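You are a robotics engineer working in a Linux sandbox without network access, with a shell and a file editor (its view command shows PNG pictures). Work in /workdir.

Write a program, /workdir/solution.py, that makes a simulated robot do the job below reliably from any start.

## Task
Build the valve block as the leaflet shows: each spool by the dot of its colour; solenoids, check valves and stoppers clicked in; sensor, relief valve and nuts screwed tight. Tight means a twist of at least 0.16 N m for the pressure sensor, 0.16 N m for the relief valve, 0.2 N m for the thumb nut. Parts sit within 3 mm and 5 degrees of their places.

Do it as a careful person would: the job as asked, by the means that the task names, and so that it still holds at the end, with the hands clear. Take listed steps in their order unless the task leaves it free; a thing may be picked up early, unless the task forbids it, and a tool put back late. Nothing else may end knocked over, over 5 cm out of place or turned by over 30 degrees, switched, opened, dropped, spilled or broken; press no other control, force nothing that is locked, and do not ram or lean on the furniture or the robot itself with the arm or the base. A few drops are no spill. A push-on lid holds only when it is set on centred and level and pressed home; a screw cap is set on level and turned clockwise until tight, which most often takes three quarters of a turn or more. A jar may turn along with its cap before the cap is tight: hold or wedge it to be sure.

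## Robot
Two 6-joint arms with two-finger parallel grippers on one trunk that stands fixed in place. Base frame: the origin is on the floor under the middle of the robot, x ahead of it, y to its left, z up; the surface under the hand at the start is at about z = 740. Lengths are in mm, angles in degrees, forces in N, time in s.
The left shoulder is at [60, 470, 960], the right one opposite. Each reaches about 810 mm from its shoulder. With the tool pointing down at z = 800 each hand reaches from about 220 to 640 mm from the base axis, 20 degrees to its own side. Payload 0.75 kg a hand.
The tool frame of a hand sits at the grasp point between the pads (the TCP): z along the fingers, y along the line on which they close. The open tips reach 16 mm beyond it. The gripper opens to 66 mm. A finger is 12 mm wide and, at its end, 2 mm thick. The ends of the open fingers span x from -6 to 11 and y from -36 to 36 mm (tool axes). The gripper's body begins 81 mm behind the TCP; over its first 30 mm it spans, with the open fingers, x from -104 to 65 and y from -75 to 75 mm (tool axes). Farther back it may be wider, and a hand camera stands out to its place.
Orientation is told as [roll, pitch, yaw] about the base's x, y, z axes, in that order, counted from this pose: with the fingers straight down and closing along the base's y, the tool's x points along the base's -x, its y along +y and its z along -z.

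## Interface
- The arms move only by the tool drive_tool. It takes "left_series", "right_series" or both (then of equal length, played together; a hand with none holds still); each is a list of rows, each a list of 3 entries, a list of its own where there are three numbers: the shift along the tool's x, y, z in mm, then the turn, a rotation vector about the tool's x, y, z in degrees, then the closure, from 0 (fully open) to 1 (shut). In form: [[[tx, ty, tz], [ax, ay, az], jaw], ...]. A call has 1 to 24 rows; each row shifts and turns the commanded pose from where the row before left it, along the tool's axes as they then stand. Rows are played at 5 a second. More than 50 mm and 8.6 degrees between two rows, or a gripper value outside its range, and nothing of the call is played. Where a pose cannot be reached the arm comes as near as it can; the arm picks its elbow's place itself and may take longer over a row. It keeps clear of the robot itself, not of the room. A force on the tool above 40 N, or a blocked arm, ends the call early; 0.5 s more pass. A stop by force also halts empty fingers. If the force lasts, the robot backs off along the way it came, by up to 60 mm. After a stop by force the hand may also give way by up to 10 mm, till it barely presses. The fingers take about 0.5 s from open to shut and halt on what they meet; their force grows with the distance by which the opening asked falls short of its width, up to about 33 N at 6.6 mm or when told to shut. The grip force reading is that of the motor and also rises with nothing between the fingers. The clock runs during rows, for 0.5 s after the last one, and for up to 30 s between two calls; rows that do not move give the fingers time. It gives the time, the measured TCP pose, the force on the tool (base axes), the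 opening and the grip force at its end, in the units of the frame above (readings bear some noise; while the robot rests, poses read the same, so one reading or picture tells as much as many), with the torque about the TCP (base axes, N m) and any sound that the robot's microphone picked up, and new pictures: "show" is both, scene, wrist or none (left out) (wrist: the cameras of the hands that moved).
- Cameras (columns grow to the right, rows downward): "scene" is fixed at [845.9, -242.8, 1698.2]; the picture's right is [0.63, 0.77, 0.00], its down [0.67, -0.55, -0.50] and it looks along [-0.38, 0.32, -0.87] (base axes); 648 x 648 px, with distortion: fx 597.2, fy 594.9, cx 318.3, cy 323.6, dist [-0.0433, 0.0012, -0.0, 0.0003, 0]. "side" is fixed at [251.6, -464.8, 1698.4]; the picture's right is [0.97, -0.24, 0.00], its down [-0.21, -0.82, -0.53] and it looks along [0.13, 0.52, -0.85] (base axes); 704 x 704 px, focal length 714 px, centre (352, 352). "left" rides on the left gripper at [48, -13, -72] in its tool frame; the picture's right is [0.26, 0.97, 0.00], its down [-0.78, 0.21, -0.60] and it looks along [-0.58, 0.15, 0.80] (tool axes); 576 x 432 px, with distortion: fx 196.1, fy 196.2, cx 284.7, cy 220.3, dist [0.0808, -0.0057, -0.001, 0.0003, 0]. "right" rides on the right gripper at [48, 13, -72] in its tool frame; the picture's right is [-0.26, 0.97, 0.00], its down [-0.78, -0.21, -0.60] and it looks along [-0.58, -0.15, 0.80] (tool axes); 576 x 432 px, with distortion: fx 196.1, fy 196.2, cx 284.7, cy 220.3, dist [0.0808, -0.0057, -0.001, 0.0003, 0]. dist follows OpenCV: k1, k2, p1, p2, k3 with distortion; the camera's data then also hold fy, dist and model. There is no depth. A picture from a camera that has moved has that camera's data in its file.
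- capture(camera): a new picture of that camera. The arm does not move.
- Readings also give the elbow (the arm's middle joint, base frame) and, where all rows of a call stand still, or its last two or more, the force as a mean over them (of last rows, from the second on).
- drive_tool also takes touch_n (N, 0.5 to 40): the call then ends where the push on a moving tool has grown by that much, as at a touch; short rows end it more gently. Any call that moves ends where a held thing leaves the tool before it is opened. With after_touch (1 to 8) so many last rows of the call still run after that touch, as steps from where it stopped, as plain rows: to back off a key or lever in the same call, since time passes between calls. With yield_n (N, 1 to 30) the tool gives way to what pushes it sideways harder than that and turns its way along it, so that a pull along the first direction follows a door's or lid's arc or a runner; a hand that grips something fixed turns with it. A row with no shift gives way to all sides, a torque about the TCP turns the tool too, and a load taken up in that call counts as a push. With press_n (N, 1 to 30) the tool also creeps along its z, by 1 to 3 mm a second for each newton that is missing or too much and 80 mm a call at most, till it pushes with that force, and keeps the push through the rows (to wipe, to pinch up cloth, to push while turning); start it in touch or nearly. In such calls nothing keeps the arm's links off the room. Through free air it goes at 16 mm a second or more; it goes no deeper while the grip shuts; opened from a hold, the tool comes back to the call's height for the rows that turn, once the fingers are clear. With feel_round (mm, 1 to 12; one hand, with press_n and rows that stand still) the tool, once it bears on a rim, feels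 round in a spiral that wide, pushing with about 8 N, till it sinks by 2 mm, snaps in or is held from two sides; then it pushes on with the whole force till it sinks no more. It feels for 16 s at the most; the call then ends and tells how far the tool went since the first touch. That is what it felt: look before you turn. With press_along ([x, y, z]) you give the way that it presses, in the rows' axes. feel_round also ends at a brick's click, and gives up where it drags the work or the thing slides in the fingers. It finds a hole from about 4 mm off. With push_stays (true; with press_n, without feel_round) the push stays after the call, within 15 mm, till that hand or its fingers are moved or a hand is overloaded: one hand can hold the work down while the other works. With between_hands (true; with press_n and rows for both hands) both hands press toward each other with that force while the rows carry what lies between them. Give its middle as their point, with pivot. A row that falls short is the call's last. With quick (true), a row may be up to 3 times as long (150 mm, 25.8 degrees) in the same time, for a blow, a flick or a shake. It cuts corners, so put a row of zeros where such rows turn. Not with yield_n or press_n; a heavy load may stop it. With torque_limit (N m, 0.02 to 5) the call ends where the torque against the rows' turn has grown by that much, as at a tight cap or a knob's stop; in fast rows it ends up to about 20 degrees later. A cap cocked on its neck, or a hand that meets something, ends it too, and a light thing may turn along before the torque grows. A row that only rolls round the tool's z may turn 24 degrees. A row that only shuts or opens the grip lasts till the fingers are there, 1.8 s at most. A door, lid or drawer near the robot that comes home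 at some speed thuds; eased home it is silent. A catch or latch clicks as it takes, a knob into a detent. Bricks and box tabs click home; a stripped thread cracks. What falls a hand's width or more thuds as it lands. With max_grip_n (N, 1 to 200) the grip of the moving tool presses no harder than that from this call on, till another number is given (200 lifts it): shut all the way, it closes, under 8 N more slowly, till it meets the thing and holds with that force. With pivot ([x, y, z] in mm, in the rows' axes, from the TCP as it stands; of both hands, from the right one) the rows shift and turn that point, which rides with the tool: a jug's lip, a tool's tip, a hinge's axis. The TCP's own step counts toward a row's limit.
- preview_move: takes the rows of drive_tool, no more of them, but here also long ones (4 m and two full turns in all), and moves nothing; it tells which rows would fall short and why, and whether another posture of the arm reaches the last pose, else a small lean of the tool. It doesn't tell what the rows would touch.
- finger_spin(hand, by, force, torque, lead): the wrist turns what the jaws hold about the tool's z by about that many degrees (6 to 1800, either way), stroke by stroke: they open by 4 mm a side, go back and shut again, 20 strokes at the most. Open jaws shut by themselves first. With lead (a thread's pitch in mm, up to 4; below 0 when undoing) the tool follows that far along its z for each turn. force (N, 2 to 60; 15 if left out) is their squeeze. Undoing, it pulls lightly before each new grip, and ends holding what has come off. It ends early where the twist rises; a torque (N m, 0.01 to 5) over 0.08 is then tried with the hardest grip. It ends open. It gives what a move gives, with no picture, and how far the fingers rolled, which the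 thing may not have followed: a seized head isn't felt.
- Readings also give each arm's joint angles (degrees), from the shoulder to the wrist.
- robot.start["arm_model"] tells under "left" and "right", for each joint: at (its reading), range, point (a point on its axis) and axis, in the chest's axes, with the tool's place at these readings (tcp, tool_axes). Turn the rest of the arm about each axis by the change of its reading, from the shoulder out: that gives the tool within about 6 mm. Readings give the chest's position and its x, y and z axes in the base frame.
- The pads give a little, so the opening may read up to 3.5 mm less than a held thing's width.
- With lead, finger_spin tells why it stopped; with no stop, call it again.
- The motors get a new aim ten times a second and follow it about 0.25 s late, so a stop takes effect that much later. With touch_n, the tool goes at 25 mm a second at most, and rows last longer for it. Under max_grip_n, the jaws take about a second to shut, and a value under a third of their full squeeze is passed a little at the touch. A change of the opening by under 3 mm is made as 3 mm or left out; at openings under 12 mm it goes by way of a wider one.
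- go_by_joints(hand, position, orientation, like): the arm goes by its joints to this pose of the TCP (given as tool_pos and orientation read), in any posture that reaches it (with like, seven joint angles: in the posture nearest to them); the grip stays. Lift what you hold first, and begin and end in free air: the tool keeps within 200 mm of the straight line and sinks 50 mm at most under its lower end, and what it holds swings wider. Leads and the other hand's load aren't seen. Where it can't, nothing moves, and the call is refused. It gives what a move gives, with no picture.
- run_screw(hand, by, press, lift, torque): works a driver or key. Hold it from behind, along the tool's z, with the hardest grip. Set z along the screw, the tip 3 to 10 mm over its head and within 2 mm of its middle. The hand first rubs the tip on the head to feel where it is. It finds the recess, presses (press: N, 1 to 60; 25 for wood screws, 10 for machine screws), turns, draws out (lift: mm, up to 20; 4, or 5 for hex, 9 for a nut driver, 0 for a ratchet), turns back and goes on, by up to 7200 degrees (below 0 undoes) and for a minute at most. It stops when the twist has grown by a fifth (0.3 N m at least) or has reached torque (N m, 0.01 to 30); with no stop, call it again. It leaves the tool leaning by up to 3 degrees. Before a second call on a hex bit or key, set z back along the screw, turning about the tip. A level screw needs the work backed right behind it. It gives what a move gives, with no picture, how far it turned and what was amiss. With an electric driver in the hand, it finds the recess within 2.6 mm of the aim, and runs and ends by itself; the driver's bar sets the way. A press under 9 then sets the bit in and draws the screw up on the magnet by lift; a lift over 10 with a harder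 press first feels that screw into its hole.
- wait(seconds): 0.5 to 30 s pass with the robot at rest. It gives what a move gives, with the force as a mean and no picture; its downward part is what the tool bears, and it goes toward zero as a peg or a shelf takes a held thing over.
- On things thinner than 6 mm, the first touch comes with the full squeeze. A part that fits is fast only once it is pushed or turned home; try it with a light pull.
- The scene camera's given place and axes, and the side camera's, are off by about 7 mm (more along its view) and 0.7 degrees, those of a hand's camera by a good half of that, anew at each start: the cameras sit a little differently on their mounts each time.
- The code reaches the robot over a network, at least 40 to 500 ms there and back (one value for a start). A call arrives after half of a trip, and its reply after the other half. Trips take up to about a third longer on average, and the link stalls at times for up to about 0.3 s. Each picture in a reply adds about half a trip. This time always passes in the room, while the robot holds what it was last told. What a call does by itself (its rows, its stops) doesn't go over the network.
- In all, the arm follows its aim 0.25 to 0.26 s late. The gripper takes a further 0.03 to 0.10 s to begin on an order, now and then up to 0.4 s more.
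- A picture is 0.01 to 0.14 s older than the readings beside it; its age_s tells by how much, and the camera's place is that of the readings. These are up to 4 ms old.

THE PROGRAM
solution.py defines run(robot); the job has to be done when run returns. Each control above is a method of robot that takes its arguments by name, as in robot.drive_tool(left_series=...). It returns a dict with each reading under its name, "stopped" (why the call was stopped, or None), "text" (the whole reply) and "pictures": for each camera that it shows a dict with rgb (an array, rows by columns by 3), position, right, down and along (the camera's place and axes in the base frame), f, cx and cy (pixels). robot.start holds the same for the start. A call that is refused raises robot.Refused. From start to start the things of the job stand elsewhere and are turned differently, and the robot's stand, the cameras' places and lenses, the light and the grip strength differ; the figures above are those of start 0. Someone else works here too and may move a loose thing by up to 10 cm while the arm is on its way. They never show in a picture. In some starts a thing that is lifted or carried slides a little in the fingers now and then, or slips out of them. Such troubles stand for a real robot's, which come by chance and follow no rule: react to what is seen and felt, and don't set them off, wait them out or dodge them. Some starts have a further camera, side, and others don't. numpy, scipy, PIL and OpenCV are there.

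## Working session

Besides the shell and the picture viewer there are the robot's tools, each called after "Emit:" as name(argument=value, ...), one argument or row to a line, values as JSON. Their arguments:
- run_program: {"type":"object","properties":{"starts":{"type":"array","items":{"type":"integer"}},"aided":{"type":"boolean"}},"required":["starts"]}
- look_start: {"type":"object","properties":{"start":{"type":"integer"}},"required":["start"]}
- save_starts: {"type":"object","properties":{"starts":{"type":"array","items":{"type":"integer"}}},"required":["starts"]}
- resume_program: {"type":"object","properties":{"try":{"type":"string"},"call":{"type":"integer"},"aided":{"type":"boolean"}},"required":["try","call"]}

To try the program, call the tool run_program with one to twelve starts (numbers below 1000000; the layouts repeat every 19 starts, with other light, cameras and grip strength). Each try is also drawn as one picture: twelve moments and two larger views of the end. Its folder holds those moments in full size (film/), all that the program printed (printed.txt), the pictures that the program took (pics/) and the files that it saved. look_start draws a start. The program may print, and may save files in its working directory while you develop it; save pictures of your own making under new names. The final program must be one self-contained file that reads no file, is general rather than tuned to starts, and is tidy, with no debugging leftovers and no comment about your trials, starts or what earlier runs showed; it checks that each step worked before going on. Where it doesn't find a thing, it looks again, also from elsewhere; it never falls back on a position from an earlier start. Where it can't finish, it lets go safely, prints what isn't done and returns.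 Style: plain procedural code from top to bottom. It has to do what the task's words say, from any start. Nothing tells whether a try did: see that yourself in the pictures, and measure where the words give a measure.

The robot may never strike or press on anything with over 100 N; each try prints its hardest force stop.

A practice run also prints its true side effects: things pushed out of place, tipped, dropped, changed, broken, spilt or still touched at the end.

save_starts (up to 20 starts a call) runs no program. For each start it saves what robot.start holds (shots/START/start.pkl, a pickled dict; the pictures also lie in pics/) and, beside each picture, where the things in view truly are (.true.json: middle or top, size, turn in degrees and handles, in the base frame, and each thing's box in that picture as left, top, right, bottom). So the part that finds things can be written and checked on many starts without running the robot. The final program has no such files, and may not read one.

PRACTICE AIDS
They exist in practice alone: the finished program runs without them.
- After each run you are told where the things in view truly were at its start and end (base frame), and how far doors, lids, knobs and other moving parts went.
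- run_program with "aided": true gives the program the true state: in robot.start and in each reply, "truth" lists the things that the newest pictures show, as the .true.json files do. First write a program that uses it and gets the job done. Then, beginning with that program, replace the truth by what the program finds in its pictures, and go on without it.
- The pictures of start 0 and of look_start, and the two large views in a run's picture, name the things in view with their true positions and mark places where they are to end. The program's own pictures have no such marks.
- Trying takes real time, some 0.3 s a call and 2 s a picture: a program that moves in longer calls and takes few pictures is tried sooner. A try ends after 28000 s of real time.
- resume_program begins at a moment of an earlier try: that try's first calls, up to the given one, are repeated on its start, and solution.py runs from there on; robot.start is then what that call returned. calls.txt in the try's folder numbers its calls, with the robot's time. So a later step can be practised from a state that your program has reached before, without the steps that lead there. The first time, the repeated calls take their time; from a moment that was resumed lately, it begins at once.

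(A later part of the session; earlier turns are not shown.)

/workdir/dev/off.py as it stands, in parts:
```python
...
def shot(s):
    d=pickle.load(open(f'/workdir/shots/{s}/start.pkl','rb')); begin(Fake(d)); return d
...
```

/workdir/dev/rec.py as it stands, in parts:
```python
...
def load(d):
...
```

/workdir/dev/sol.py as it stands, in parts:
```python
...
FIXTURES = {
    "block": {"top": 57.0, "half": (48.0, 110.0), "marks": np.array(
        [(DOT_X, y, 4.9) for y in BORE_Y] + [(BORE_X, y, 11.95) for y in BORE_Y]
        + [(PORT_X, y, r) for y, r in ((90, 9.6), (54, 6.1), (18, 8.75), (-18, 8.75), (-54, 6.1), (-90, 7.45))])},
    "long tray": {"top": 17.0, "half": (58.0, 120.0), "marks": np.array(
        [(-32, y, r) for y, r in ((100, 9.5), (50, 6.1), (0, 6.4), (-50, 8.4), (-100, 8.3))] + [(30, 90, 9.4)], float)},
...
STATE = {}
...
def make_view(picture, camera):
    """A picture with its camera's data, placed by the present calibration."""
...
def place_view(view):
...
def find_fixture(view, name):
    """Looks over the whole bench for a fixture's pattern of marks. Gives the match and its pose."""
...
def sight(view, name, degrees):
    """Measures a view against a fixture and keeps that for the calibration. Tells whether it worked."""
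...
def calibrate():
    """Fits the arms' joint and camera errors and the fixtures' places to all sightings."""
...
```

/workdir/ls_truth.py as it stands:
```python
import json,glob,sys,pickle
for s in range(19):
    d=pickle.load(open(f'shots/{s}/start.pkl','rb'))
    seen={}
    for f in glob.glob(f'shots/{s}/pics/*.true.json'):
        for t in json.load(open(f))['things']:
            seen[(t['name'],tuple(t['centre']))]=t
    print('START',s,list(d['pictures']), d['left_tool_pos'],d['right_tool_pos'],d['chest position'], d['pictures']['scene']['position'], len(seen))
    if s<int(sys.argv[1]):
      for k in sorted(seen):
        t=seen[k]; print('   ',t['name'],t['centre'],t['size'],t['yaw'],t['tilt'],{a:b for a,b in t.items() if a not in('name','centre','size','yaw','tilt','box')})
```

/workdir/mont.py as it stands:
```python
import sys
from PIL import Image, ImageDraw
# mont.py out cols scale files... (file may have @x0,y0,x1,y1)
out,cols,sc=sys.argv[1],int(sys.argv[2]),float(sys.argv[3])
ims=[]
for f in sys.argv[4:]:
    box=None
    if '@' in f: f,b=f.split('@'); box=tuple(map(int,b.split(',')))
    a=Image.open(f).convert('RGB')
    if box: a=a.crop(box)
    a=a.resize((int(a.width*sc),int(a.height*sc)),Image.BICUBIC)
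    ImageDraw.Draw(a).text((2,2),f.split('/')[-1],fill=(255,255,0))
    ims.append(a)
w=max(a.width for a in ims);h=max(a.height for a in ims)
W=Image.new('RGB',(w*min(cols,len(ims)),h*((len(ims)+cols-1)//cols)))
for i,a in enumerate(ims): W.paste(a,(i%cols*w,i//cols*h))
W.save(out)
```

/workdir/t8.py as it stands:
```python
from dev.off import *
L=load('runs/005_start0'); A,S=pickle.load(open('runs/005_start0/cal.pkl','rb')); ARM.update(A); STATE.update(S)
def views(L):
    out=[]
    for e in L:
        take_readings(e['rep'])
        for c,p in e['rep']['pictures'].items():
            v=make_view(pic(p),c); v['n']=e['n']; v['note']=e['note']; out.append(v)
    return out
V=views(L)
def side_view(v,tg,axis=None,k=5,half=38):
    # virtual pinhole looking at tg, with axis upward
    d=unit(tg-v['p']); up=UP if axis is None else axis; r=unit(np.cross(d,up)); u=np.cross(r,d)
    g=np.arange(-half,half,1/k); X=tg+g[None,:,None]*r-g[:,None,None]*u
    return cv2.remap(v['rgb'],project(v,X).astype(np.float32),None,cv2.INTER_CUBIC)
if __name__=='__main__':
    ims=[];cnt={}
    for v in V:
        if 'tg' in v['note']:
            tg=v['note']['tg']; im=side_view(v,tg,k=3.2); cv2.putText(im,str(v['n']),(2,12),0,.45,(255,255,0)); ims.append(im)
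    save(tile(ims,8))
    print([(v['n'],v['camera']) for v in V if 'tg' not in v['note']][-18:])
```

```bash
cd /workdir && sed -n 44,200p dev/e2.py; python3 ls_truth.py 0; ls runs runs/005_start0 | head -40
```

```text
def experiment():
    dev_cal(); T = STATE['robot'].start['truth']; B = STATE['fixture']['block']
    mode = 'parts' if abs(T[0]['centre'][0] - 460) < 1 else 'control'
    pickle.dump((ARM, {k: v for k, v in STATE.items() if k != 'robot'}), open('cal.pkl', 'wb'))
    if mode == 'parts':
        for h, tg in (('left', (609, 486, 764)), ('left', (277, 328, 754)), ('left', (553, 138, 763)), ('left', (542, 52, 751)), ('right', (305, -83, 753)), ('right', (351, -300, 753)),
                      ('right', (357, -234, 748)), ('right', (622, -262, 752)), ('right', (520, -139, 775))):
            if h == 'right': park0('left') if ARM['left']['read'][0] > 0 else 0
            tg = np.array(tg, float)
            yaw, pitch = [a.ravel() for a in np.meshgrid(np.arange(-180, 180, 10.), [-35, -25, 0, 10])]
            axes = tool_axes(yaw, pitch); p = tg + np.array([0, 0, 45.]) - apply(axes, [14, 0, 0]) * [1, 1, 0]
            p[:, 2] = max(812, tg[2] + 50) if abs(tg[1] - 100) > 120 else 830
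            q = posture(h, p, axes); ok = slack(h, q) > 4; ch = []
            for pt, n in ((0, 2), (-25, 2)):
                i = np.nonzero(ok & (pitch == pt))[0]
                if len(i): ch += [i[k] for k in np.linspace(len(i) * .2, len(i) * .8 - .01, n).astype(int)]
            ch = sorted(ch, key=lambda i: q[i, 5])
            if not ch: continue
            swing0(h, posture(h, p[ch[0]] + [0, 0, 90], axes[ch[0]]), 0) if slack(h, posture(h, p[ch[0]] + [0, 0, 90], axes[ch[0]])) > 0 else 0
            for i in ch:
                up = posture(h, p[i] + [0, 0, 60], axes[i])
                if slack(h, up) < 0: continue
                swing0(h, up, 0); STATE['robot'].note = dict(tg=tg); snap(h, q[i]); swing0(h, up, 0)
        park0('right')
        h = 'left'
        for p, pt in (((640, 170, 960), -55), ((640, 30, 960), -55)):
            q = posture(h, np.array(p, float), tool_axes(-20, pt)); log('leaflet', q)
            if slack(h, q) > -15: snap(h, q)
        park0('left')
        for h in SIDE:
            snap(h, posture(h, np.array([330., SIDE[h] * 520, 860]), tool_axes(0, 30)))
            for o in (44, 25, 10, 0):
                ARM[h]['jaw'] = closure(o); r = play(h, [], 5, 'wrist'); log(h, o, r[h + '_width'], r[h + '_grip_force'])
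            ARM[h]['jaw'] = 0.; park0(h)
        h = 'right'; z = unit([.99, 0, .15]); y = unit(np.cross(z, [.143, .352, -.925]))
        A = np.array([np.cross(y, z), y, z]).T
        for roll in (0, 90, -90):
            q = posture(h, np.array([345., -317, 1310]), A @ about(2, roll)); log('show', q)
            if np.isfinite(q).all() and abs(q[5]) < 172: swing0(h, q, 3); call('capture', camera='side')
    else:
        h = 'left' if B[1] > 0 else 'right'
        p = on_fixture('block', [-8, 44 * SIDE[h], 70]); A = tool_axes(0); q0 = posture(h, p, A); ARM[h]['jaw'] = 1.
        swing0(h, posture(h, p + [0, 0, 60], A), 0); swing0(h, q0, 3)
        def st(tag, r): log(tag, 'lag', ARM[h]['read'] - ARM[h]['order'], 'q', joints_now(h) - q0, 'p', pose_now(h)[0] - p, 'F', ARM[h]['force'], r['stopped'])
        for j, steps in ((0, [.3, .3, .3, .3, -.3, -.3, -.3, -.3]), (1, [-.5] * 5 + [.5] * 5), (2, [-.5] * 4 + [.5] * 4), (4, [.4] * 3 + [-.4] * 3)):
            for d in steps:
                st('j%d %+.1f' % (j, d), play(h, [ARM[h]['order'] + np.eye(6)[j] * d], 1))
        st('wait', call('wait', seconds=4))
        line = lambda a, b, n: [posture(h, p + [0, 0, z], A) - ARM[h]['error'][:6] for z in np.linspace(a, b, n + 1)[1:]]
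        for tn in (4, 10):
            r = play(h, line(0, -80, 16), 0, touch_n=tn); st('touch', r); log(r['text'].split('time')[0], r['text'][-200:])
            st('still', play(h, [], 3))
            ARM[h]['order'] = ARM[h]['read'].copy(); z = pose_now(h)[0][2] - p[2]
            st('up', play(h, line(z, 0, 3), 2))
            r = call('go_by_joints', hand=h, position=tool_pose(h, q0 - ARM[h]['error'][:6])[0].tolist(), orientation=Rotation.from_matrix(tool_pose(h, q0 - ARM[h]['error'][:6])[1] @ TOOL_DOWN).as_euler('xyz', degrees=True).tolist())
            ARM[h]['order'] = q0 - ARM[h]['error'][:6]; st('gbj', r); st('still', play(h, [], 2))
        st('down', play(h, line(0, -45, 4), 1))
        for pn in (5, 20):
            r = play(h, [], 12, press_n=pn); st('press', r); log(r['text'].split('time')[0], r['text'][-200:]); st('still', play(h, [], 2))
        ARM[h]['order'] = ARM[h]['read'].copy(); z = pose_now(h)[0][2] - p[2]
        st('up', play(h, line(z, 0, 3), 2))
        log(STATE['robot'].preview_move(**{h + '_series': [[[0, 0, -900], [0, 0, 0], 1]]})['text'])
START 0 ['scene', 'right', 'left', 'side'] [395.6, 291.8, 1047.9] [346.6, -59.9, 1000.1] [0.2, -0.1, 960.0] [ 845.9 -242.8 1698.2] 16
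START 1 ['scene', 'right', 'left', 'side'] [308.3, 174.5, 1061.5] [337.1, -102.6, 1026.0] [-0.1, -0.0, 960.0] [ 131.1  846.8 1489.9] 16
START 2 ['scene', 'right', 'left', 'side'] [286.1, 40.5, 1073.0] [314.4, -275.6, 1111.0] [0.0, 0.0, 960.1] [ 626.3 -775.6 1522.9] 16
START 3 ['scene', 'right', 'left', 'side'] [348.4, 306.1, 1126.3] [350.5, -23.0, 998.9] [0.0, -0.0, 959.9] [ -23.9  921.2 1420. ] 16
START 4 ['scene', 'right', 'left', 'side'] [282.9, 62.9, 1078.3] [372.2, -188.4, 1023.6] [0.1, 0.1, 960.0] [-253.5 -617.9 1993.4] 16
START 5 ['scene', 'right', 'left', 'side'] [296.8, 194.5, 1100.8] [350.8, -17.8, 999.3] [0.0, 0.1, 959.9] [  45.7  874.5 1394. ] 16
START 6 ['scene', 'right', 'left', 'side'] [307.5, 176.6, 1080.5] [337.8, -100.7, 1000.6] [0.1, 0.1, 959.9] [ -66.6 -304.5 1692.5] 16
START 7 ['scene', 'right', 'left', 'side'] [288.4, -1.8, 999.1] [416.1, -435.5, 1057.3] [0.0, 0.1, 960.0] [ 305.4  973.3 1744.5] 16
START 8 ['scene', 'right', 'left', 'side'] [331.3, 125.2, 1049.8] [334.5, -109.6, 1001.1] [-0.0, 0.2, 959.9] [ 813.4 -533.7 1536.5] 16
START 9 ['scene', 'right', 'left', 'side'] [276.1, 87.4, 1065.4] [260.4, -126.1, 1088.3] [0.1, -0.1, 959.9] [ 280.6 1200.3 1568.6] 16
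START 10 ['scene', 'right', 'left', 'side'] [287.6, 31.3, 1048.2] [393.5, -401.0, 1094.2] [-0.1, 0.0, 959.9] [ 890.4 -543.9 1593.5] 16
START 11 ['scene', 'right', 'left', 'side'] [354.1, 223.2, 1061.1] [336.5, -105.6, 1000.7] [0.0, -0.1, 960.0] [ 997.9  291.2 1709.8] 16
START 12 ['scene', 'right', 'left', 'side'] [428.2, 391.3, 1059.7] [343.3, -78.8, 1000.3] [0.0, -0.0, 960.1] [  74.3  865.  1395.9] 16
START 13 ['scene', 'right', 'left', 'side'] [288.6, 7.4, 1057.2] [330.6, -316.8, 1097.7] [0.1, -0.2, 959.9] [ 783.5 -462.8 1665.7] 16
START 14 ['scene', 'right', 'left', 'side'] [307.8, 174.7, 1069.2] [274.7, -90.4, 1073.3] [0.2, -0.2, 960.3] [  42.8 1125.  1570.3] 16
START 15 ['scene', 'right', 'left', 'side'] [282.6, 63.2, 1076.7] [345.8, -235.5, 1093.1] [-0.1, 0.0, 960.0] [ 716.4 -747.7 1408.1] 16
START 16 ['scene', 'right', 'left', 'side'] [341.6, 90.6, 1029.2] [367.8, -196.4, 1001.7] [0.0, 0.0, 959.9] [ 920.6 -462.8 1652.2] 16
START 17 ['scene', 'right', 'left', 'side'] [280.1, 73.2, 1054.9] [322.2, -267.2, 1118.9] [0.1, 0.0, 959.9] [  36.8 -890.7 1456.2] 16
START 18 ['scene', 'right', 'left', 'side'] [260.5, 127.6, 1079.4] [270.9, -100.5, 1060.5] [-0.0, 0.0, 959.9] [ 803.9 -358.9 1694.5] 16
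runs:
002_start0
003_start0
003_start15
003_start2
003_start8
004_start0
004_start10
005_start0
005_start10

runs/005_start0:
cal.pkl
calls.txt
film
film.png
log.pkl
log.txt
my
pics
printed.txt
solution.py
```

View /workdir/start0/pics/000_side.png

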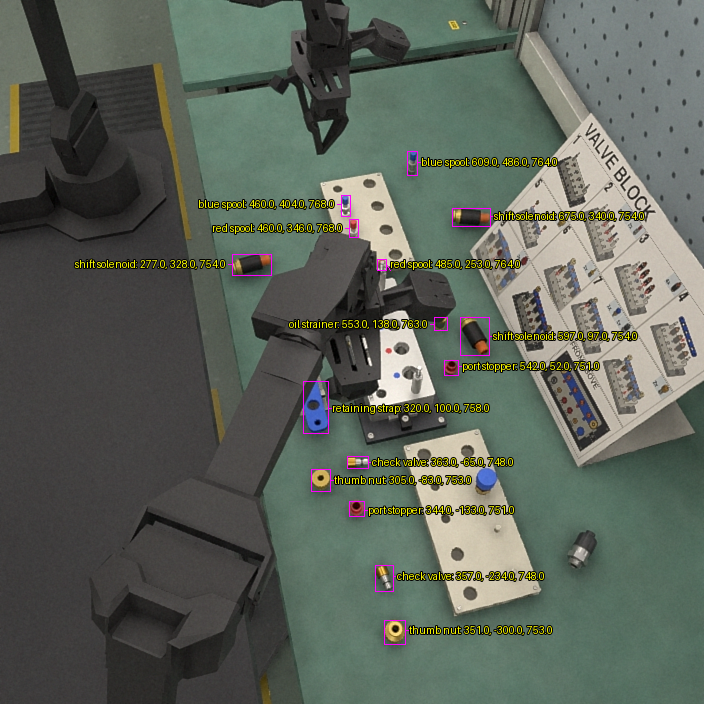

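```bash
cd /workdir && python3 t8.py; cat shots/0/pics/000_side.true.json | head -c 2500
```

```text
[(17, 'right'), (18, 'right'), (19, 'right'), (142, 'left'), (143, 'left'), (145, 'left'), (146, 'left'), (147, 'left'), (148, 'left'), (149, 'left'), (151, 'right'), (152, 'right'), (153, 'right'), (154, 'right'), (155, 'right'), (158, 'side'), (161, 'side'), (164, 'side')]
{"time_s": 0.0, "things": [{"name": "red spool", "centre": [460.0, 346.0, 768.0], "size": [16.0, 16.0, 48.0], "yaw": -90.0, "tilt": 0, "foot_top_z": [744.0, 792.0], "box": [349, 219, 358, 237]}, {"name": "blue spool", "centre": [609.0, 486.0, 764.0], "size": [16.0, 16.0, 48.0], "yaw": -44.0, "tilt": 0, "foot_top_z": [740.0, 788.0], "box": [407, 151, 417, 175]}, {"name": "red spool", "centre": [485.0, 253.0, 764.0], "size": [16.0, 16.0, 48.0], "yaw": -166.0, "tilt": 0, "foot_top_z": [740.0, 788.0], "box": [377, 259, 386, 270]}, {"name": "blue spool", "centre": [460.0, 404.0, 768.0], "size": [16.0, 16.0, 48.0], "yaw": -90.0, "tilt": 0, "foot_top_z": [744.0, 792.0], "box": [341, 195, 350, 216]}, {"name": "oil strainer", "centre": [553.0, 138.0, 763.0], "size": [18.0, 18.0, 47.0], "yaw": -94.0, "tilt": 0, "foot_top_z": [740.0, 787.0], "box": [434, 317, 447, 330]}, {"name": "retaining strap", "centre": [320.0, 100.0, 758.0], "size": [216.0, 30.0, 8.0], "yaw": -90.0, "tilt": 0, "foot_top_z": [754.0, 762.0], "box": [303, 381, 328, 433]}, {"name": "shift solenoid", "centre": [675.0, 340.0, 754.0], "size": [28.0, 28.0, 64.0], "yaw": -20.0, "tilt": 90, "foot_top_z": [740.0, 768.0], "box": [452, 208, 490, 226]}, {"name": "shift solenoid", "centre": [277.0, 328.0, 754.0], "size": [28.0, 28.0, 64.0], "yaw": 5.0, "tilt": 90, "foot_top_z": [740.0, 768.0], "box": [232, 254, 271, 275]}, {"name": "shift solenoid", "centre":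 [353.0, 258.0, 754.0], "size": [28.0, 28.0, 64.0], "yaw": 97.0, "tilt": 90, "foot_top_z": [740.0, 768.0]}, {"name": "shift solenoid", "centre": [597.0, 97.0, 754.0], "size": [28.0, 28.0, 64.0], "yaw": -82.0, "tilt": 90, "foot_top_z": [740.0, 768.0], "box": [460, 317, 489, 355]}, {"name": "check valve", "centre": [363.0, -65.0, 748.0], "size": [17.0, 17.0, 30.0], "yaw": -12.0, "tilt": 90, "foot_top_z": [740.0, 757.0], "box": [347, 456, 368, 468]}, {"name": "port stopper", "centre": [542.0, 52.0, 751.0], "size": [21.0, 21.0, 22.0], "yaw": -148.0, "tilt": 0, "foot_top_z": [740.0, 761.0], "box": [444, 360, 458, 375]}, {"name": "thumb nut", "centre": [305.0, -83.0, 753.0], "size": [26.0, 26.0, 26.0], "yaw": -144.0, "tilt": 0, "foot_top_z": [740.0, 766.0], "box": [311, 469, 330, 491]}, {"name": "check valve", "centre": [357.0, -234.0, 748.0], "size": [17.0, 17.0, 30.0], "yaw": -83.0, "tilt": 90, "foot_top_z": [740.0, 757.0], "box": [375, 565, 393, 591]}, {"name": "port stopper", "centre": [344.0, -133.0, 751.0], "size": [21.0, 21.0, 22.0], "yaw": -49.0, "tilt"
```

View /workdir/v/a.png

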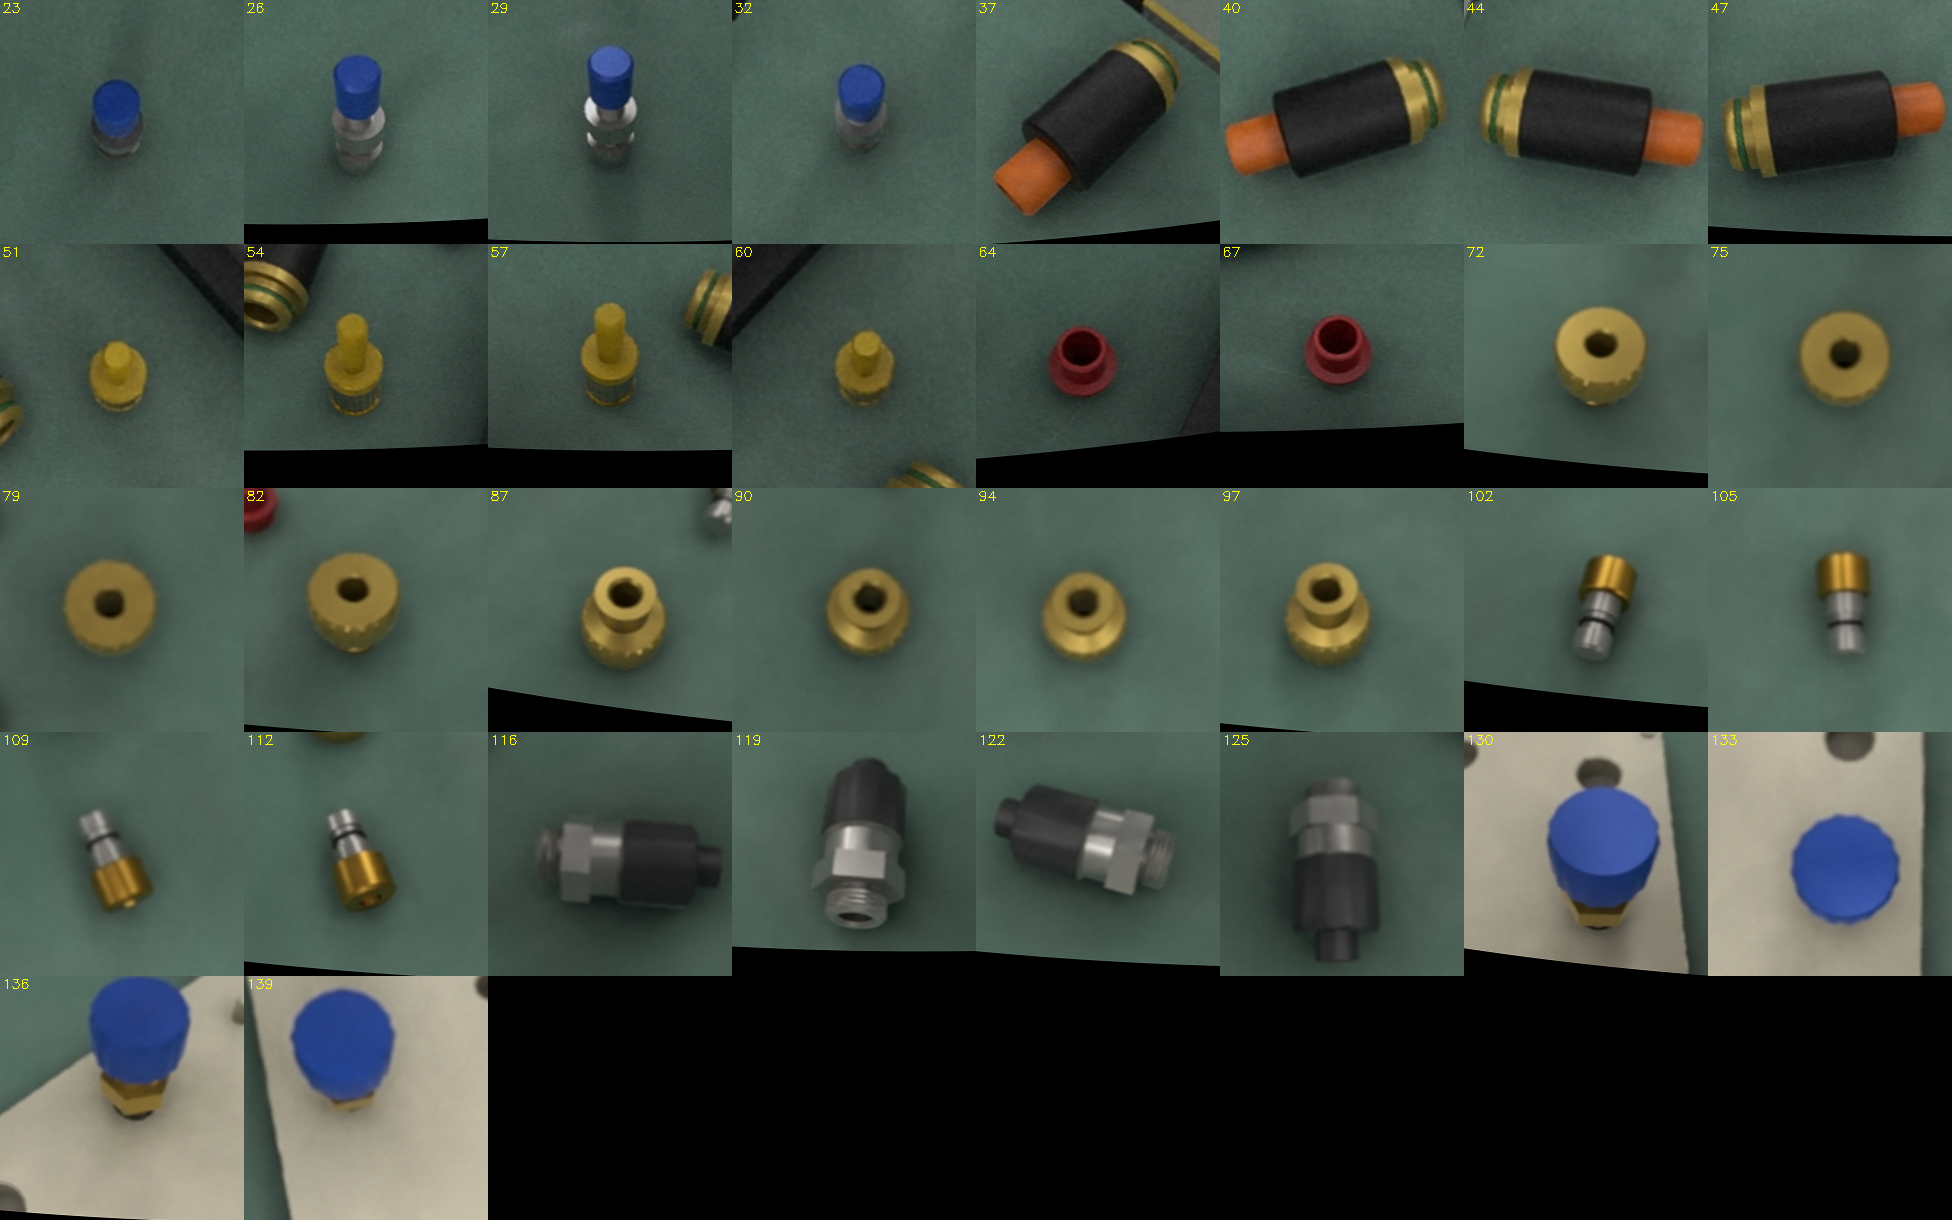

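```bash
cd /workdir && python3 mont.py v/b.png 2 1.7 runs/005_start0/my/0142_left.png runs/005_start0/my/0143_left.png; python3 - <<'E'
import json
print(json.dumps({k:v for k,v in json.load(open('shots/0/pics/000_side.true.json')).items() if k!='things'})[:1500])
E
cat runs/005_start0/printed.txt | tail -5; ls start0 start0/pics
```

```text
{"time_s": 0.0}
start0:
pics

start0/pics:
000_left.json
000_left.png
000_right.json
000_right.png
000_scene.json
000_scene.png
000_side.json
000_side.png
```

View /workdir/v/b.png

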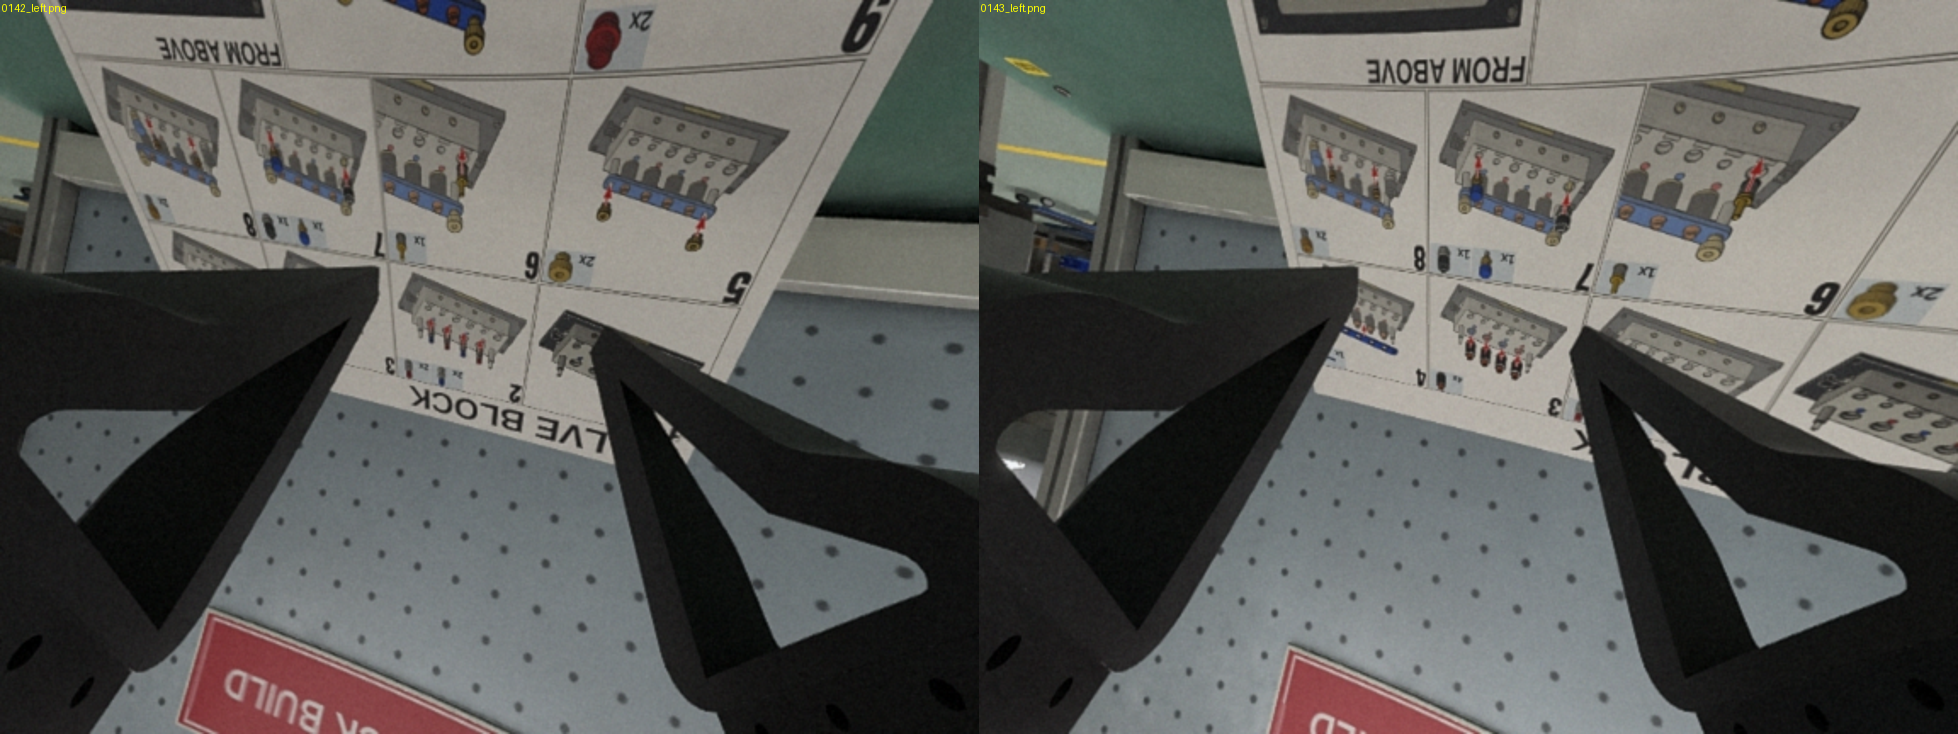

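```bash
cd /workdir && tail -n 62 runs/005_start10/log.txt | cut -c1-260
```

```text
[24|81] j0 +0.3 lag [-0.42 -0.   -0.7  -0.35  0.54  0.05] q [-0.12 -0.   -0.7  -0.35  0.54  0.05] p [ 2.98 -0.59  3.3 ] F [-0.2 -0.9  0.1] None
[25|82] j0 +0.3 lag [-0.49 -0.01 -0.68 -0.35  0.53  0.03] q [ 0.11 -0.01 -0.68 -0.35  0.53  0.03] p [2.02 0.95 3.25] F [-0.4 -0.7  0.8] None
[26|83] j0 +0.3 lag [-0.32  0.03 -0.63 -0.46  0.25  0.13] q [ 0.58  0.03 -0.63 -0.46  0.25  0.13] p [0.82 4.12 2.67] F [1.  0.4 0.1] None
[27|84] j0 +0.3 lag [-0.49  0.09 -0.59 -0.37  0.72  0.13] q [ 0.71  0.09 -0.59 -0.37  0.72  0.13] p [-1.54  4.22  2.05] F [-1.5 -1.   0.7] None
[28|85] j0 -0.3 lag [-0.15  0.13 -0.62 -0.34  0.75 -0.04] q [ 0.75  0.13 -0.62 -0.34  0.75 -0.04] p [-1.74  4.55  1.9 ] F [-0.8 -1.1 -0.5] None
[29|86] j0 -0.3 lag [ 0.17  0.12 -0.6  -0.36  0.31 -0.  ] q [ 0.77  0.12 -0.6  -0.36  0.31 -0.  ] p [-0.59  5.4   1.82] F [-0.8  0.4  0.6] None
[30|88] j0 -0.3 lag [ 0.13  0.13 -0.61 -0.35  0.52  0.04] q [ 0.43  0.13 -0.61 -0.35  0.52  0.04] p [0.18 2.73 1.81] F [-0.6  0.2  0.1] None
[31|89] j0 -0.3 lag [ 0.3   0.15 -0.61 -0.45  0.54  0.04] q [ 0.3   0.15 -0.61 -0.45  0.54  0.04] p [0.81 1.6  1.71] F [-2.1 -0.9  0.5] None
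[32|90] j1 -0.5 lag [ 0.27  0.64 -0.6  -0.43  0.36  0.05] q [ 0.27  0.14 -0.6  -0.43  0.36  0.05] p [1.37 1.73 1.67] F [2.1 0.5 0.5] None
[33|91] j1 -0.5 lag [ 0.2   1.12 -0.57 -0.46  0.31  0.1 ] q [ 0.2   0.12 -0.57 -0.46  0.31  0.1 ] p [1.72 1.24 1.72] F [ 1.8  2.2 -0.6] None
[34|92] j1 -0.5 lag [ 0.18  1.21 -0.53 -0.29  0.32  0.1 ] q [ 0.18 -0.29 -0.53 -0.29  0.32  0.1 ] p [1.85 1.71 4.68] F [ 2.   2.3 -0.8] None
[35|93] j1 -0.5 lag [ 0.18  1.2  -0.53 -0.48  0.34  0.24] q [ 0.18 -0.8  -0.53 -0.48  0.34  0.24] p [2.73 1.59 8.71] F [ 1.8  1.6 -1.1] None
[36|94] j1 -0.5 lag [ 0.13  1.31 -0.54 -0.29  0.43  0.04] q [ 0.13 -1.19 -0.54 -0.29  0.43  0.04] p [ 2.93  1.88 11.86] F [ 0.4  0.6 -1. ] None
[37|96] j1 +0.5 lag [ 0.13  0.75 -0.56 -0.31  0.62  0.05] q [ 0.13 -1.25 -0.56 -0.31  0.62  0.05] p [ 2.54  1.6  12.33] F [ 0.4  0.4 -0.4] None
[38|96] j1 +0.5 lag [ 0.13  0.24 -0.54 -0.46  0.43  0.07] q [ 0.13 -1.26 -0.54 -0.46  0.43  0.07] p [ 3.3   1.45 12.4 ] F [ 0.1 -0.4  0. ] None
[39|98] j1 +0.5 lag [ 0.12  0.02 -0.51 -0.4   0.55  0.06] q [ 0.12 -0.98 -0.51 -0.4   0.55  0.06] p [ 2.38  1.09 10.04] F [-0.8 -0.7  0. ] None
[40|99] j1 +0.5 lag [ 0.11 -0.09 -0.5  -0.35  0.34  0.08] q [ 0.11 -0.59 -0.5  -0.35  0.34  0.08] p [2.43 1.21 6.97] F [-0.2 -0.1  0.6] None
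[41|100] j1 +0.5 lag [ 0.1  -0.16 -0.52 -0.27  0.23  0.01] q [ 0.1  -0.16 -0.52 -0.27  0.23  0.01] p [2.18 1.27 3.69] F [-0.4  0.   0. ] None
[42|101] j2 -0.5 lag [ 0.1  -0.01 -0.   -0.35  0.4   0.23] q [ 0.1  -0.01 -0.5  -0.35  0.4   0.23] p [1.52 0.58 2.38] F [-1.7 -0.9  0.1] None
[43|102] j2 -0.5 lag [ 0.11  0.01  0.21 -0.4   0.1   0.21] q [ 0.11  0.01 -0.79 -0.4   0.1   0.21] p [3.88 1.88 3.61] F [-1.2 -0.2  0.5] None
[44|103] j2 -0.5 lag [ 0.1   0.18 -0.28 -0.38  0.54  0.18] q [ 0.1   0.18 -1.78 -0.38  0.54  0.18] p [7.32 3.94 6.9 ] F [-2.1 -1.9  0.6] None
[45|104] j2 -0.5 lag [ 0.09  0.2   0.07 -0.39  0.3   0.18] q [ 0.09  0.2  -1.93 -0.39  0.3   0.18] p [8.82 4.7  7.51] F [-1.6 -0.4  0.5] None
[46|106] j2 +0.5 lag [ 0.08  0.2  -0.48 -0.49  0.33  0.14] q [ 0.08  0.2  -1.98 -0.49  0.33  0.14] p [9.2  4.46 7.79] F [0.3 0.1 0.4] None
[47|107] j2 +0.5 lag [ 0.11  0.2  -0.7  -0.38  0.43  0.14] q [ 0.11  0.2  -1.7  -0.38  0.43  0.14] p [7.17 3.87 6.36] F [0.5 0.2 0.7] None
[48|108] j2 +0.5 lag [ 0.1   0.19 -0.9  -0.29  0.45  0.06] q [ 0.1   0.19 -1.4  -0.29  0.45  0.06] p [5.53 3.12 5.04] F [0.  0.  0.3] None
[49|109] j2 +0.5 lag [ 0.09  0.19 -0.91 -0.26  0.31 -0.01] q [ 0.09  0.19 -0.91 -0.26  0.31 -0.01] p [3.48 1.91 2.7 ] F [0.4 0.4 0.9] None
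[50|110] j4 +0.4 lag [ 0.07  0.21 -0.74 -0.2   0.15 -0.08] q [ 0.07  0.21 -0.74 -0.2   0.55 -0.08] p [1.83 1.03 1.81] F [ 0.7  0.3 -0.1] None
[51|111] j4 +0.4 lag [ 0.08  0.2  -0.71 -0.3   0.35 -0.06] q [ 0.08  0.2  -0.71 -0.3   1.15 -0.06] p [ 0.04 -0.32  1.78] F [-0.4 -0.4  0.3] None
[52|112] j4 +0.4 lag [ 0.09  0.21 -0.5  -0.3  -0.06 -0.06] q [ 0.09  0.21 -0.5  -0.3   1.14 -0.06] p [-1.02 -0.92  0.71] F [1.6 1.2 1.1] None
[53|113] j4 -0.4 lag [ 0.02  0.21 -0.48 -0.27  0.42 -0.05] q [ 0.02  0.21 -0.48 -0.27  1.22 -0.05] p [-1.12 -1.49  0.66] F [-0.2 -0.8  0.6] None
[54|114] j4 -0.4 lag [ 0.02  0.21 -0.49 -0.28  0.56 -0.04] q [ 0.02  0.21 -0.49 -0.28  0.96 -0.04] p [-0.31 -1.03  0.66] F [-0.7  0.5  0.2] None
[55|116] j4 -0.4 lag [ 0.01  0.21 -0.51 -0.26  0.86 -0.1 ] q [ 0.01  0.21 -0.51 -0.26  0.86 -0.1 ] p [ 0.09 -0.79  0.72] F [-1.9 -0.2  1.2] None
[56|120] wait lag [ 0.01  0.22 -0.59 -0.29  0.83 -0.09] q [ 0.01  0.22 -0.59 -0.29  0.83 -0.09] p [ 0.59 -0.6   1.  ] F [-1.  -0.8  0.6] None
[57|124] touch lag [ 0.03 -2.3  -1.61 -0.68  3.82  0.26] q [ 0.03  6.09  1.71 -0.68 -7.89  0.26] p [  4.24   0.56 -55.31] F [ 0.9 -1.7  0.1] stopped in row 14 (right hand): the force on the tool changed by as much as was asked; the commanded pose now lies on t
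[57|124]  0], [0.0, 1.0, 0.0], [0.0, 0.0, 1.0]]
stopped in row 14 (right hand): the force on the tool changed by as much as was asked; the commanded pose now lies on the row's line, as far along as the tool got
[58|125] still lag [ 0.03 -2.31 -1.61 -0.68  3.83  0.26] q [ 0.03  6.08  1.71 -0.68 -7.89  0.26] p [  4.24   0.56 -55.26] F [ 0.7  0.1 -0.3] None
[59|127] up lag [ 0.03  0.72  0.51 -0.01 -0.29  0.04] q [ 0.03  0.72  0.51 -0.01 -0.29  0.04] p [-2.92 -1.47 -7.94] F [ 0.3  0.3 -0.7] None
[60|128] gbj lag [ 0.01  0.7   0.52 -0.14 -0.32  0.04] q [ 0.01  0.7   0.52 -0.14 -0.32  0.04] p [-2.56 -1.89 -7.79] F [1.  1.1 0.1] None
[61|129] still lag [ 0.03  0.7   0.51 -0.19 -0.3   0.03] q [ 0.03  0.7   0.51 -0.19 -0.3   0.03] p [-2.62 -1.94 -7.8 ] F [-0.2  0.2 -0.4] None
[62|132] touch lag [ 0.07 -2.79 -0.72 -0.13  3.99  0.03] q [ 0.07  5.6   2.6  -0.13 -7.72  0.03] p [ -1.13  -0.48 -55.27] F [-0.4  0.7  4.8] stopped in row 13 (right hand): the force on the tool changed by as much as was asked; the commanded pose now lies on t
[62|132]  [0.0, 1.0, 0.0], [-0.0001, 0.0, 1.0]]
stopped in row 13 (right hand): the force on the tool changed by as much as was asked; the commanded pose now lies on the row's line, as far along as the tool got
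[63|134] still lag [ 0.08 -2.81 -0.68 -0.17  3.93  0.06] q [ 0.08  5.58  2.64 -0.17 -7.78  0.06] p [ -1.14  -0.48 -55.27] F [-0.2 -0.4  1.9] None
[64|135] up lag [ 0.08  0.89  0.4   0.03  0.21 -0.14] q [ 0.08  0.89  0.4   0.03  0.21 -0.14] p [-4.37 -1.76 -8.74] F [ 0.3  0.1 -1.1] None
[65|136] gbj lag [ 0.04  0.88  0.35 -0.   -0.09 -0.15] q [ 0.04  0.88  0.35 -0.   -0.09 -0.15] p [-3.01 -1.43 -8.47] F [-0.2  0.2  0.5] None
[66|137] still lag [ 0.02  0.88  0.37  0.04 -0.13 -0.19] q [ 0.02  0.88  0.37  0.04 -0.13 -0.19] p [-2.95 -1.43 -8.51] F [-0.8  0.   0.1] None
[67|139] down lag [ 0.07  0.34  0.18 -0.06  0.22 -0.  ] q [ 0.07  4.75  2.55 -0.06 -6.56 -0.  ] p [ -2.59  -1.1  -48.41] F [0.5 0.  0.9] None
[68|142] press lag [ 0.    1.06  0.48 -0.06 -0.91 -0.06] q [ 0.    5.47  2.85 -0.06 -7.69 -0.06] p [ -2.16  -1.45 -55.25] F [ 0.6 -0.2  3. ] None
[68|142]  right_elbow: [233.0, -364.2, 1189.0]
right joints allow a turn about the tool's z of: [140.0, -200.0]
chest position: [-0.1, 0.0, 959.9]
chest axes: [[1.0, 0.0, 0.0], [0.0, 1.0, 0.0], [0.0, 0.0, 1.0]]
[69|143] still lag [ 0.    1.06  0.48 -0.06 -0.91 -0.06] q [ 0.    5.47  2.85 -0.06 -7.69 -0.06] p [ -2.16  -1.45 -55.25] F [0.7 0.6 4.2] None
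[70|146] press lag [-0.    0.91  0.71 -0.07 -1.27 -0.05] q [-0.    5.32  3.08 -0.07 -8.05 -0.05] p [ -2.08  -1.47 -55.15] F [-5.6 -2.9 20.1] None
[70|146]  233.0, -364.2, 1189.0]
right joints allow a turn about the tool's z of: [140.0, -200.0]
chest position: [-0.5, 0.1, 959.9]
chest axes: [[1.0, 0.0, 0.0004], [0.0, 1.0, -0.0001], [-0.0004, 0.0001, 1.0]]
[71|147] still lag [-0.    0.91  0.71 -0.07 -1.27 -0.05] q [-0.    5.32  3.08 -0.07 -8.05 -0.05] p [ -2.08  -1.47 -55.15] F [-5.9 -2.9 19.6] None
[72|149] up lag [ 0.    2.24  1.17 -0.06 -1.26 -0.07] q [ 0.    2.24  1.17 -0.06 -1.26 -0.07] p [ -5.82  -3.66 -22.7 ] F [ 1.2 -0.1 -1.9] None
[73|149] right hand would fall short: row 1 (row 1: joint 5 at its end (1 is at the shoulder); short by 601.0 mm and 0.0 degrees; no clear posture reaches the last pose from here)
```

```bash
cd /workdir && cat > t11.py <<'E'
from dev.off import *
import copy
out={}
for s in range(19):
    d=shot(s); vs=[make_view(d['pictures'][c],c) for c in STATE['camera error']]
    for n in FIXTURES: STATE['fixture'][n]=max((find_fixture(v,n) for v in vs),key=lambda a:a[0])[1]
    for v in vs:
        for n in FIXTURES: sight(v,n,3)
    calibrate()
    for v in vs: place_view(v)
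    out[s]=(vs,copy.deepcopy(STATE['fixture']))
    B=STATE['fixture']['block']; print(s,B,STATE['fixture']['short tray']-B,STATE['fixture']['long tray']-B)
pickle.dump(out,open('V3.pkl','wb'))
E
python3 t11.py; python3 mont.py v/b.png 5 0.55 shots/{0,1,2,3,4,5,6,7,8,9,10,11,12,13,14,15,16,17,18}/pics/000_side.png
```

```text
0 [444.09 100.24 796.95   0.2 ] [ 44.76 274.6  -39.86  -0.07] [  45.89 -280.07  -40.11   -0.11]
1 [491.11  46.55 796.84   0.14] [ 43.98 276.91 -39.67  -0.06] [  43.25 -271.4   -39.88   -0.27]
2 [ 446.7  -102.37  797.1     0.07] [ 44.25 275.03 -40.07   0.08] [  45.74 -279.66  -40.33    0.01]
3 [498.5  148.21 796.76   0.18] [ 42.55 277.76 -39.41   0.  ] [  45.93 -280.41  -39.82   -0.08]
4 [ 390.88 -152.78  797.05    0.19] [ 44.71 276.68 -39.98  -0.09] [  46.17 -281.62  -40.06   -0.13]
5 [447.27 193.2  796.85  -0.07] [ 44.58 276.36 -39.63  -0.01] [  44.57 -280.01  -39.95    0.07]
6 [445.16  98.45 797.03  -0.05] [ 44.33 275.86 -39.91   0.05] [  45.46 -281.26  -40.16    0.14]
7 [496.18 -50.69 797.66   0.01] [ 44.02 321.57 -41.45  -0.05] [  44.94 -280.2   -40.53   -0.07]
8 [437.03 105.3  797.13  -0.05] [ 46.66 271.34 -40.16  -0.  ] [  44.82 -280.11  -40.24   -0.05]
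9 [485.08  45.84 797.13  -0.36] [ 46.72 275.   -40.17   0.07] [  43.5  -280.89  -40.23    0.04]
10 [ 450.35 -195.44  796.98   -0.24] [ 46.75 274.43 -39.89  -0.06] [  43.89 -280.48  -40.24   -0.1 ]
11 [438.65 115.51 796.82  -0.19] [ 46.98 275.14 -39.46   0.02] [  48.06 -326.23  -40.06   -0.09]
12 [436.1   87.01 796.27  -0.29] [ 44.86 293.69 -38.26   0.08] [  44.1  -281.92  -39.66    0.03]
13 [ 442.67 -201.08  797.37   -0.19] [ 45.03 272.73 -40.72   0.08] [  43.9  -280.35  -40.31   -0.12]
14 [441.31  96.22 797.02   0.02] [ 44.62 274.92 -40.14   0.04] [  45.37 -280.68  -40.02    0.07]
15 [442.26  -0.85 797.06   0.02] [ 42.35 281.91 -40.1    0.04] [  44.43 -281.44  -40.1    -0.17]
16 [441.84 -98.09 797.12  -0.04] [ 44.76 275.2  -40.21   0.13] [  45.1  -280.27  -40.2    -0.02]
17 [444.16 -96.   797.07   0.02] [ 40.42 293.26 -40.09  -0.05] [  44.98 -280.42  -40.13   -0.12]
18 [446.08  98.51 797.06  -0.2 ] [ 46.35 274.64 -39.97  -0.  ] [  43.96 -280.61  -40.15   -0.11]
```

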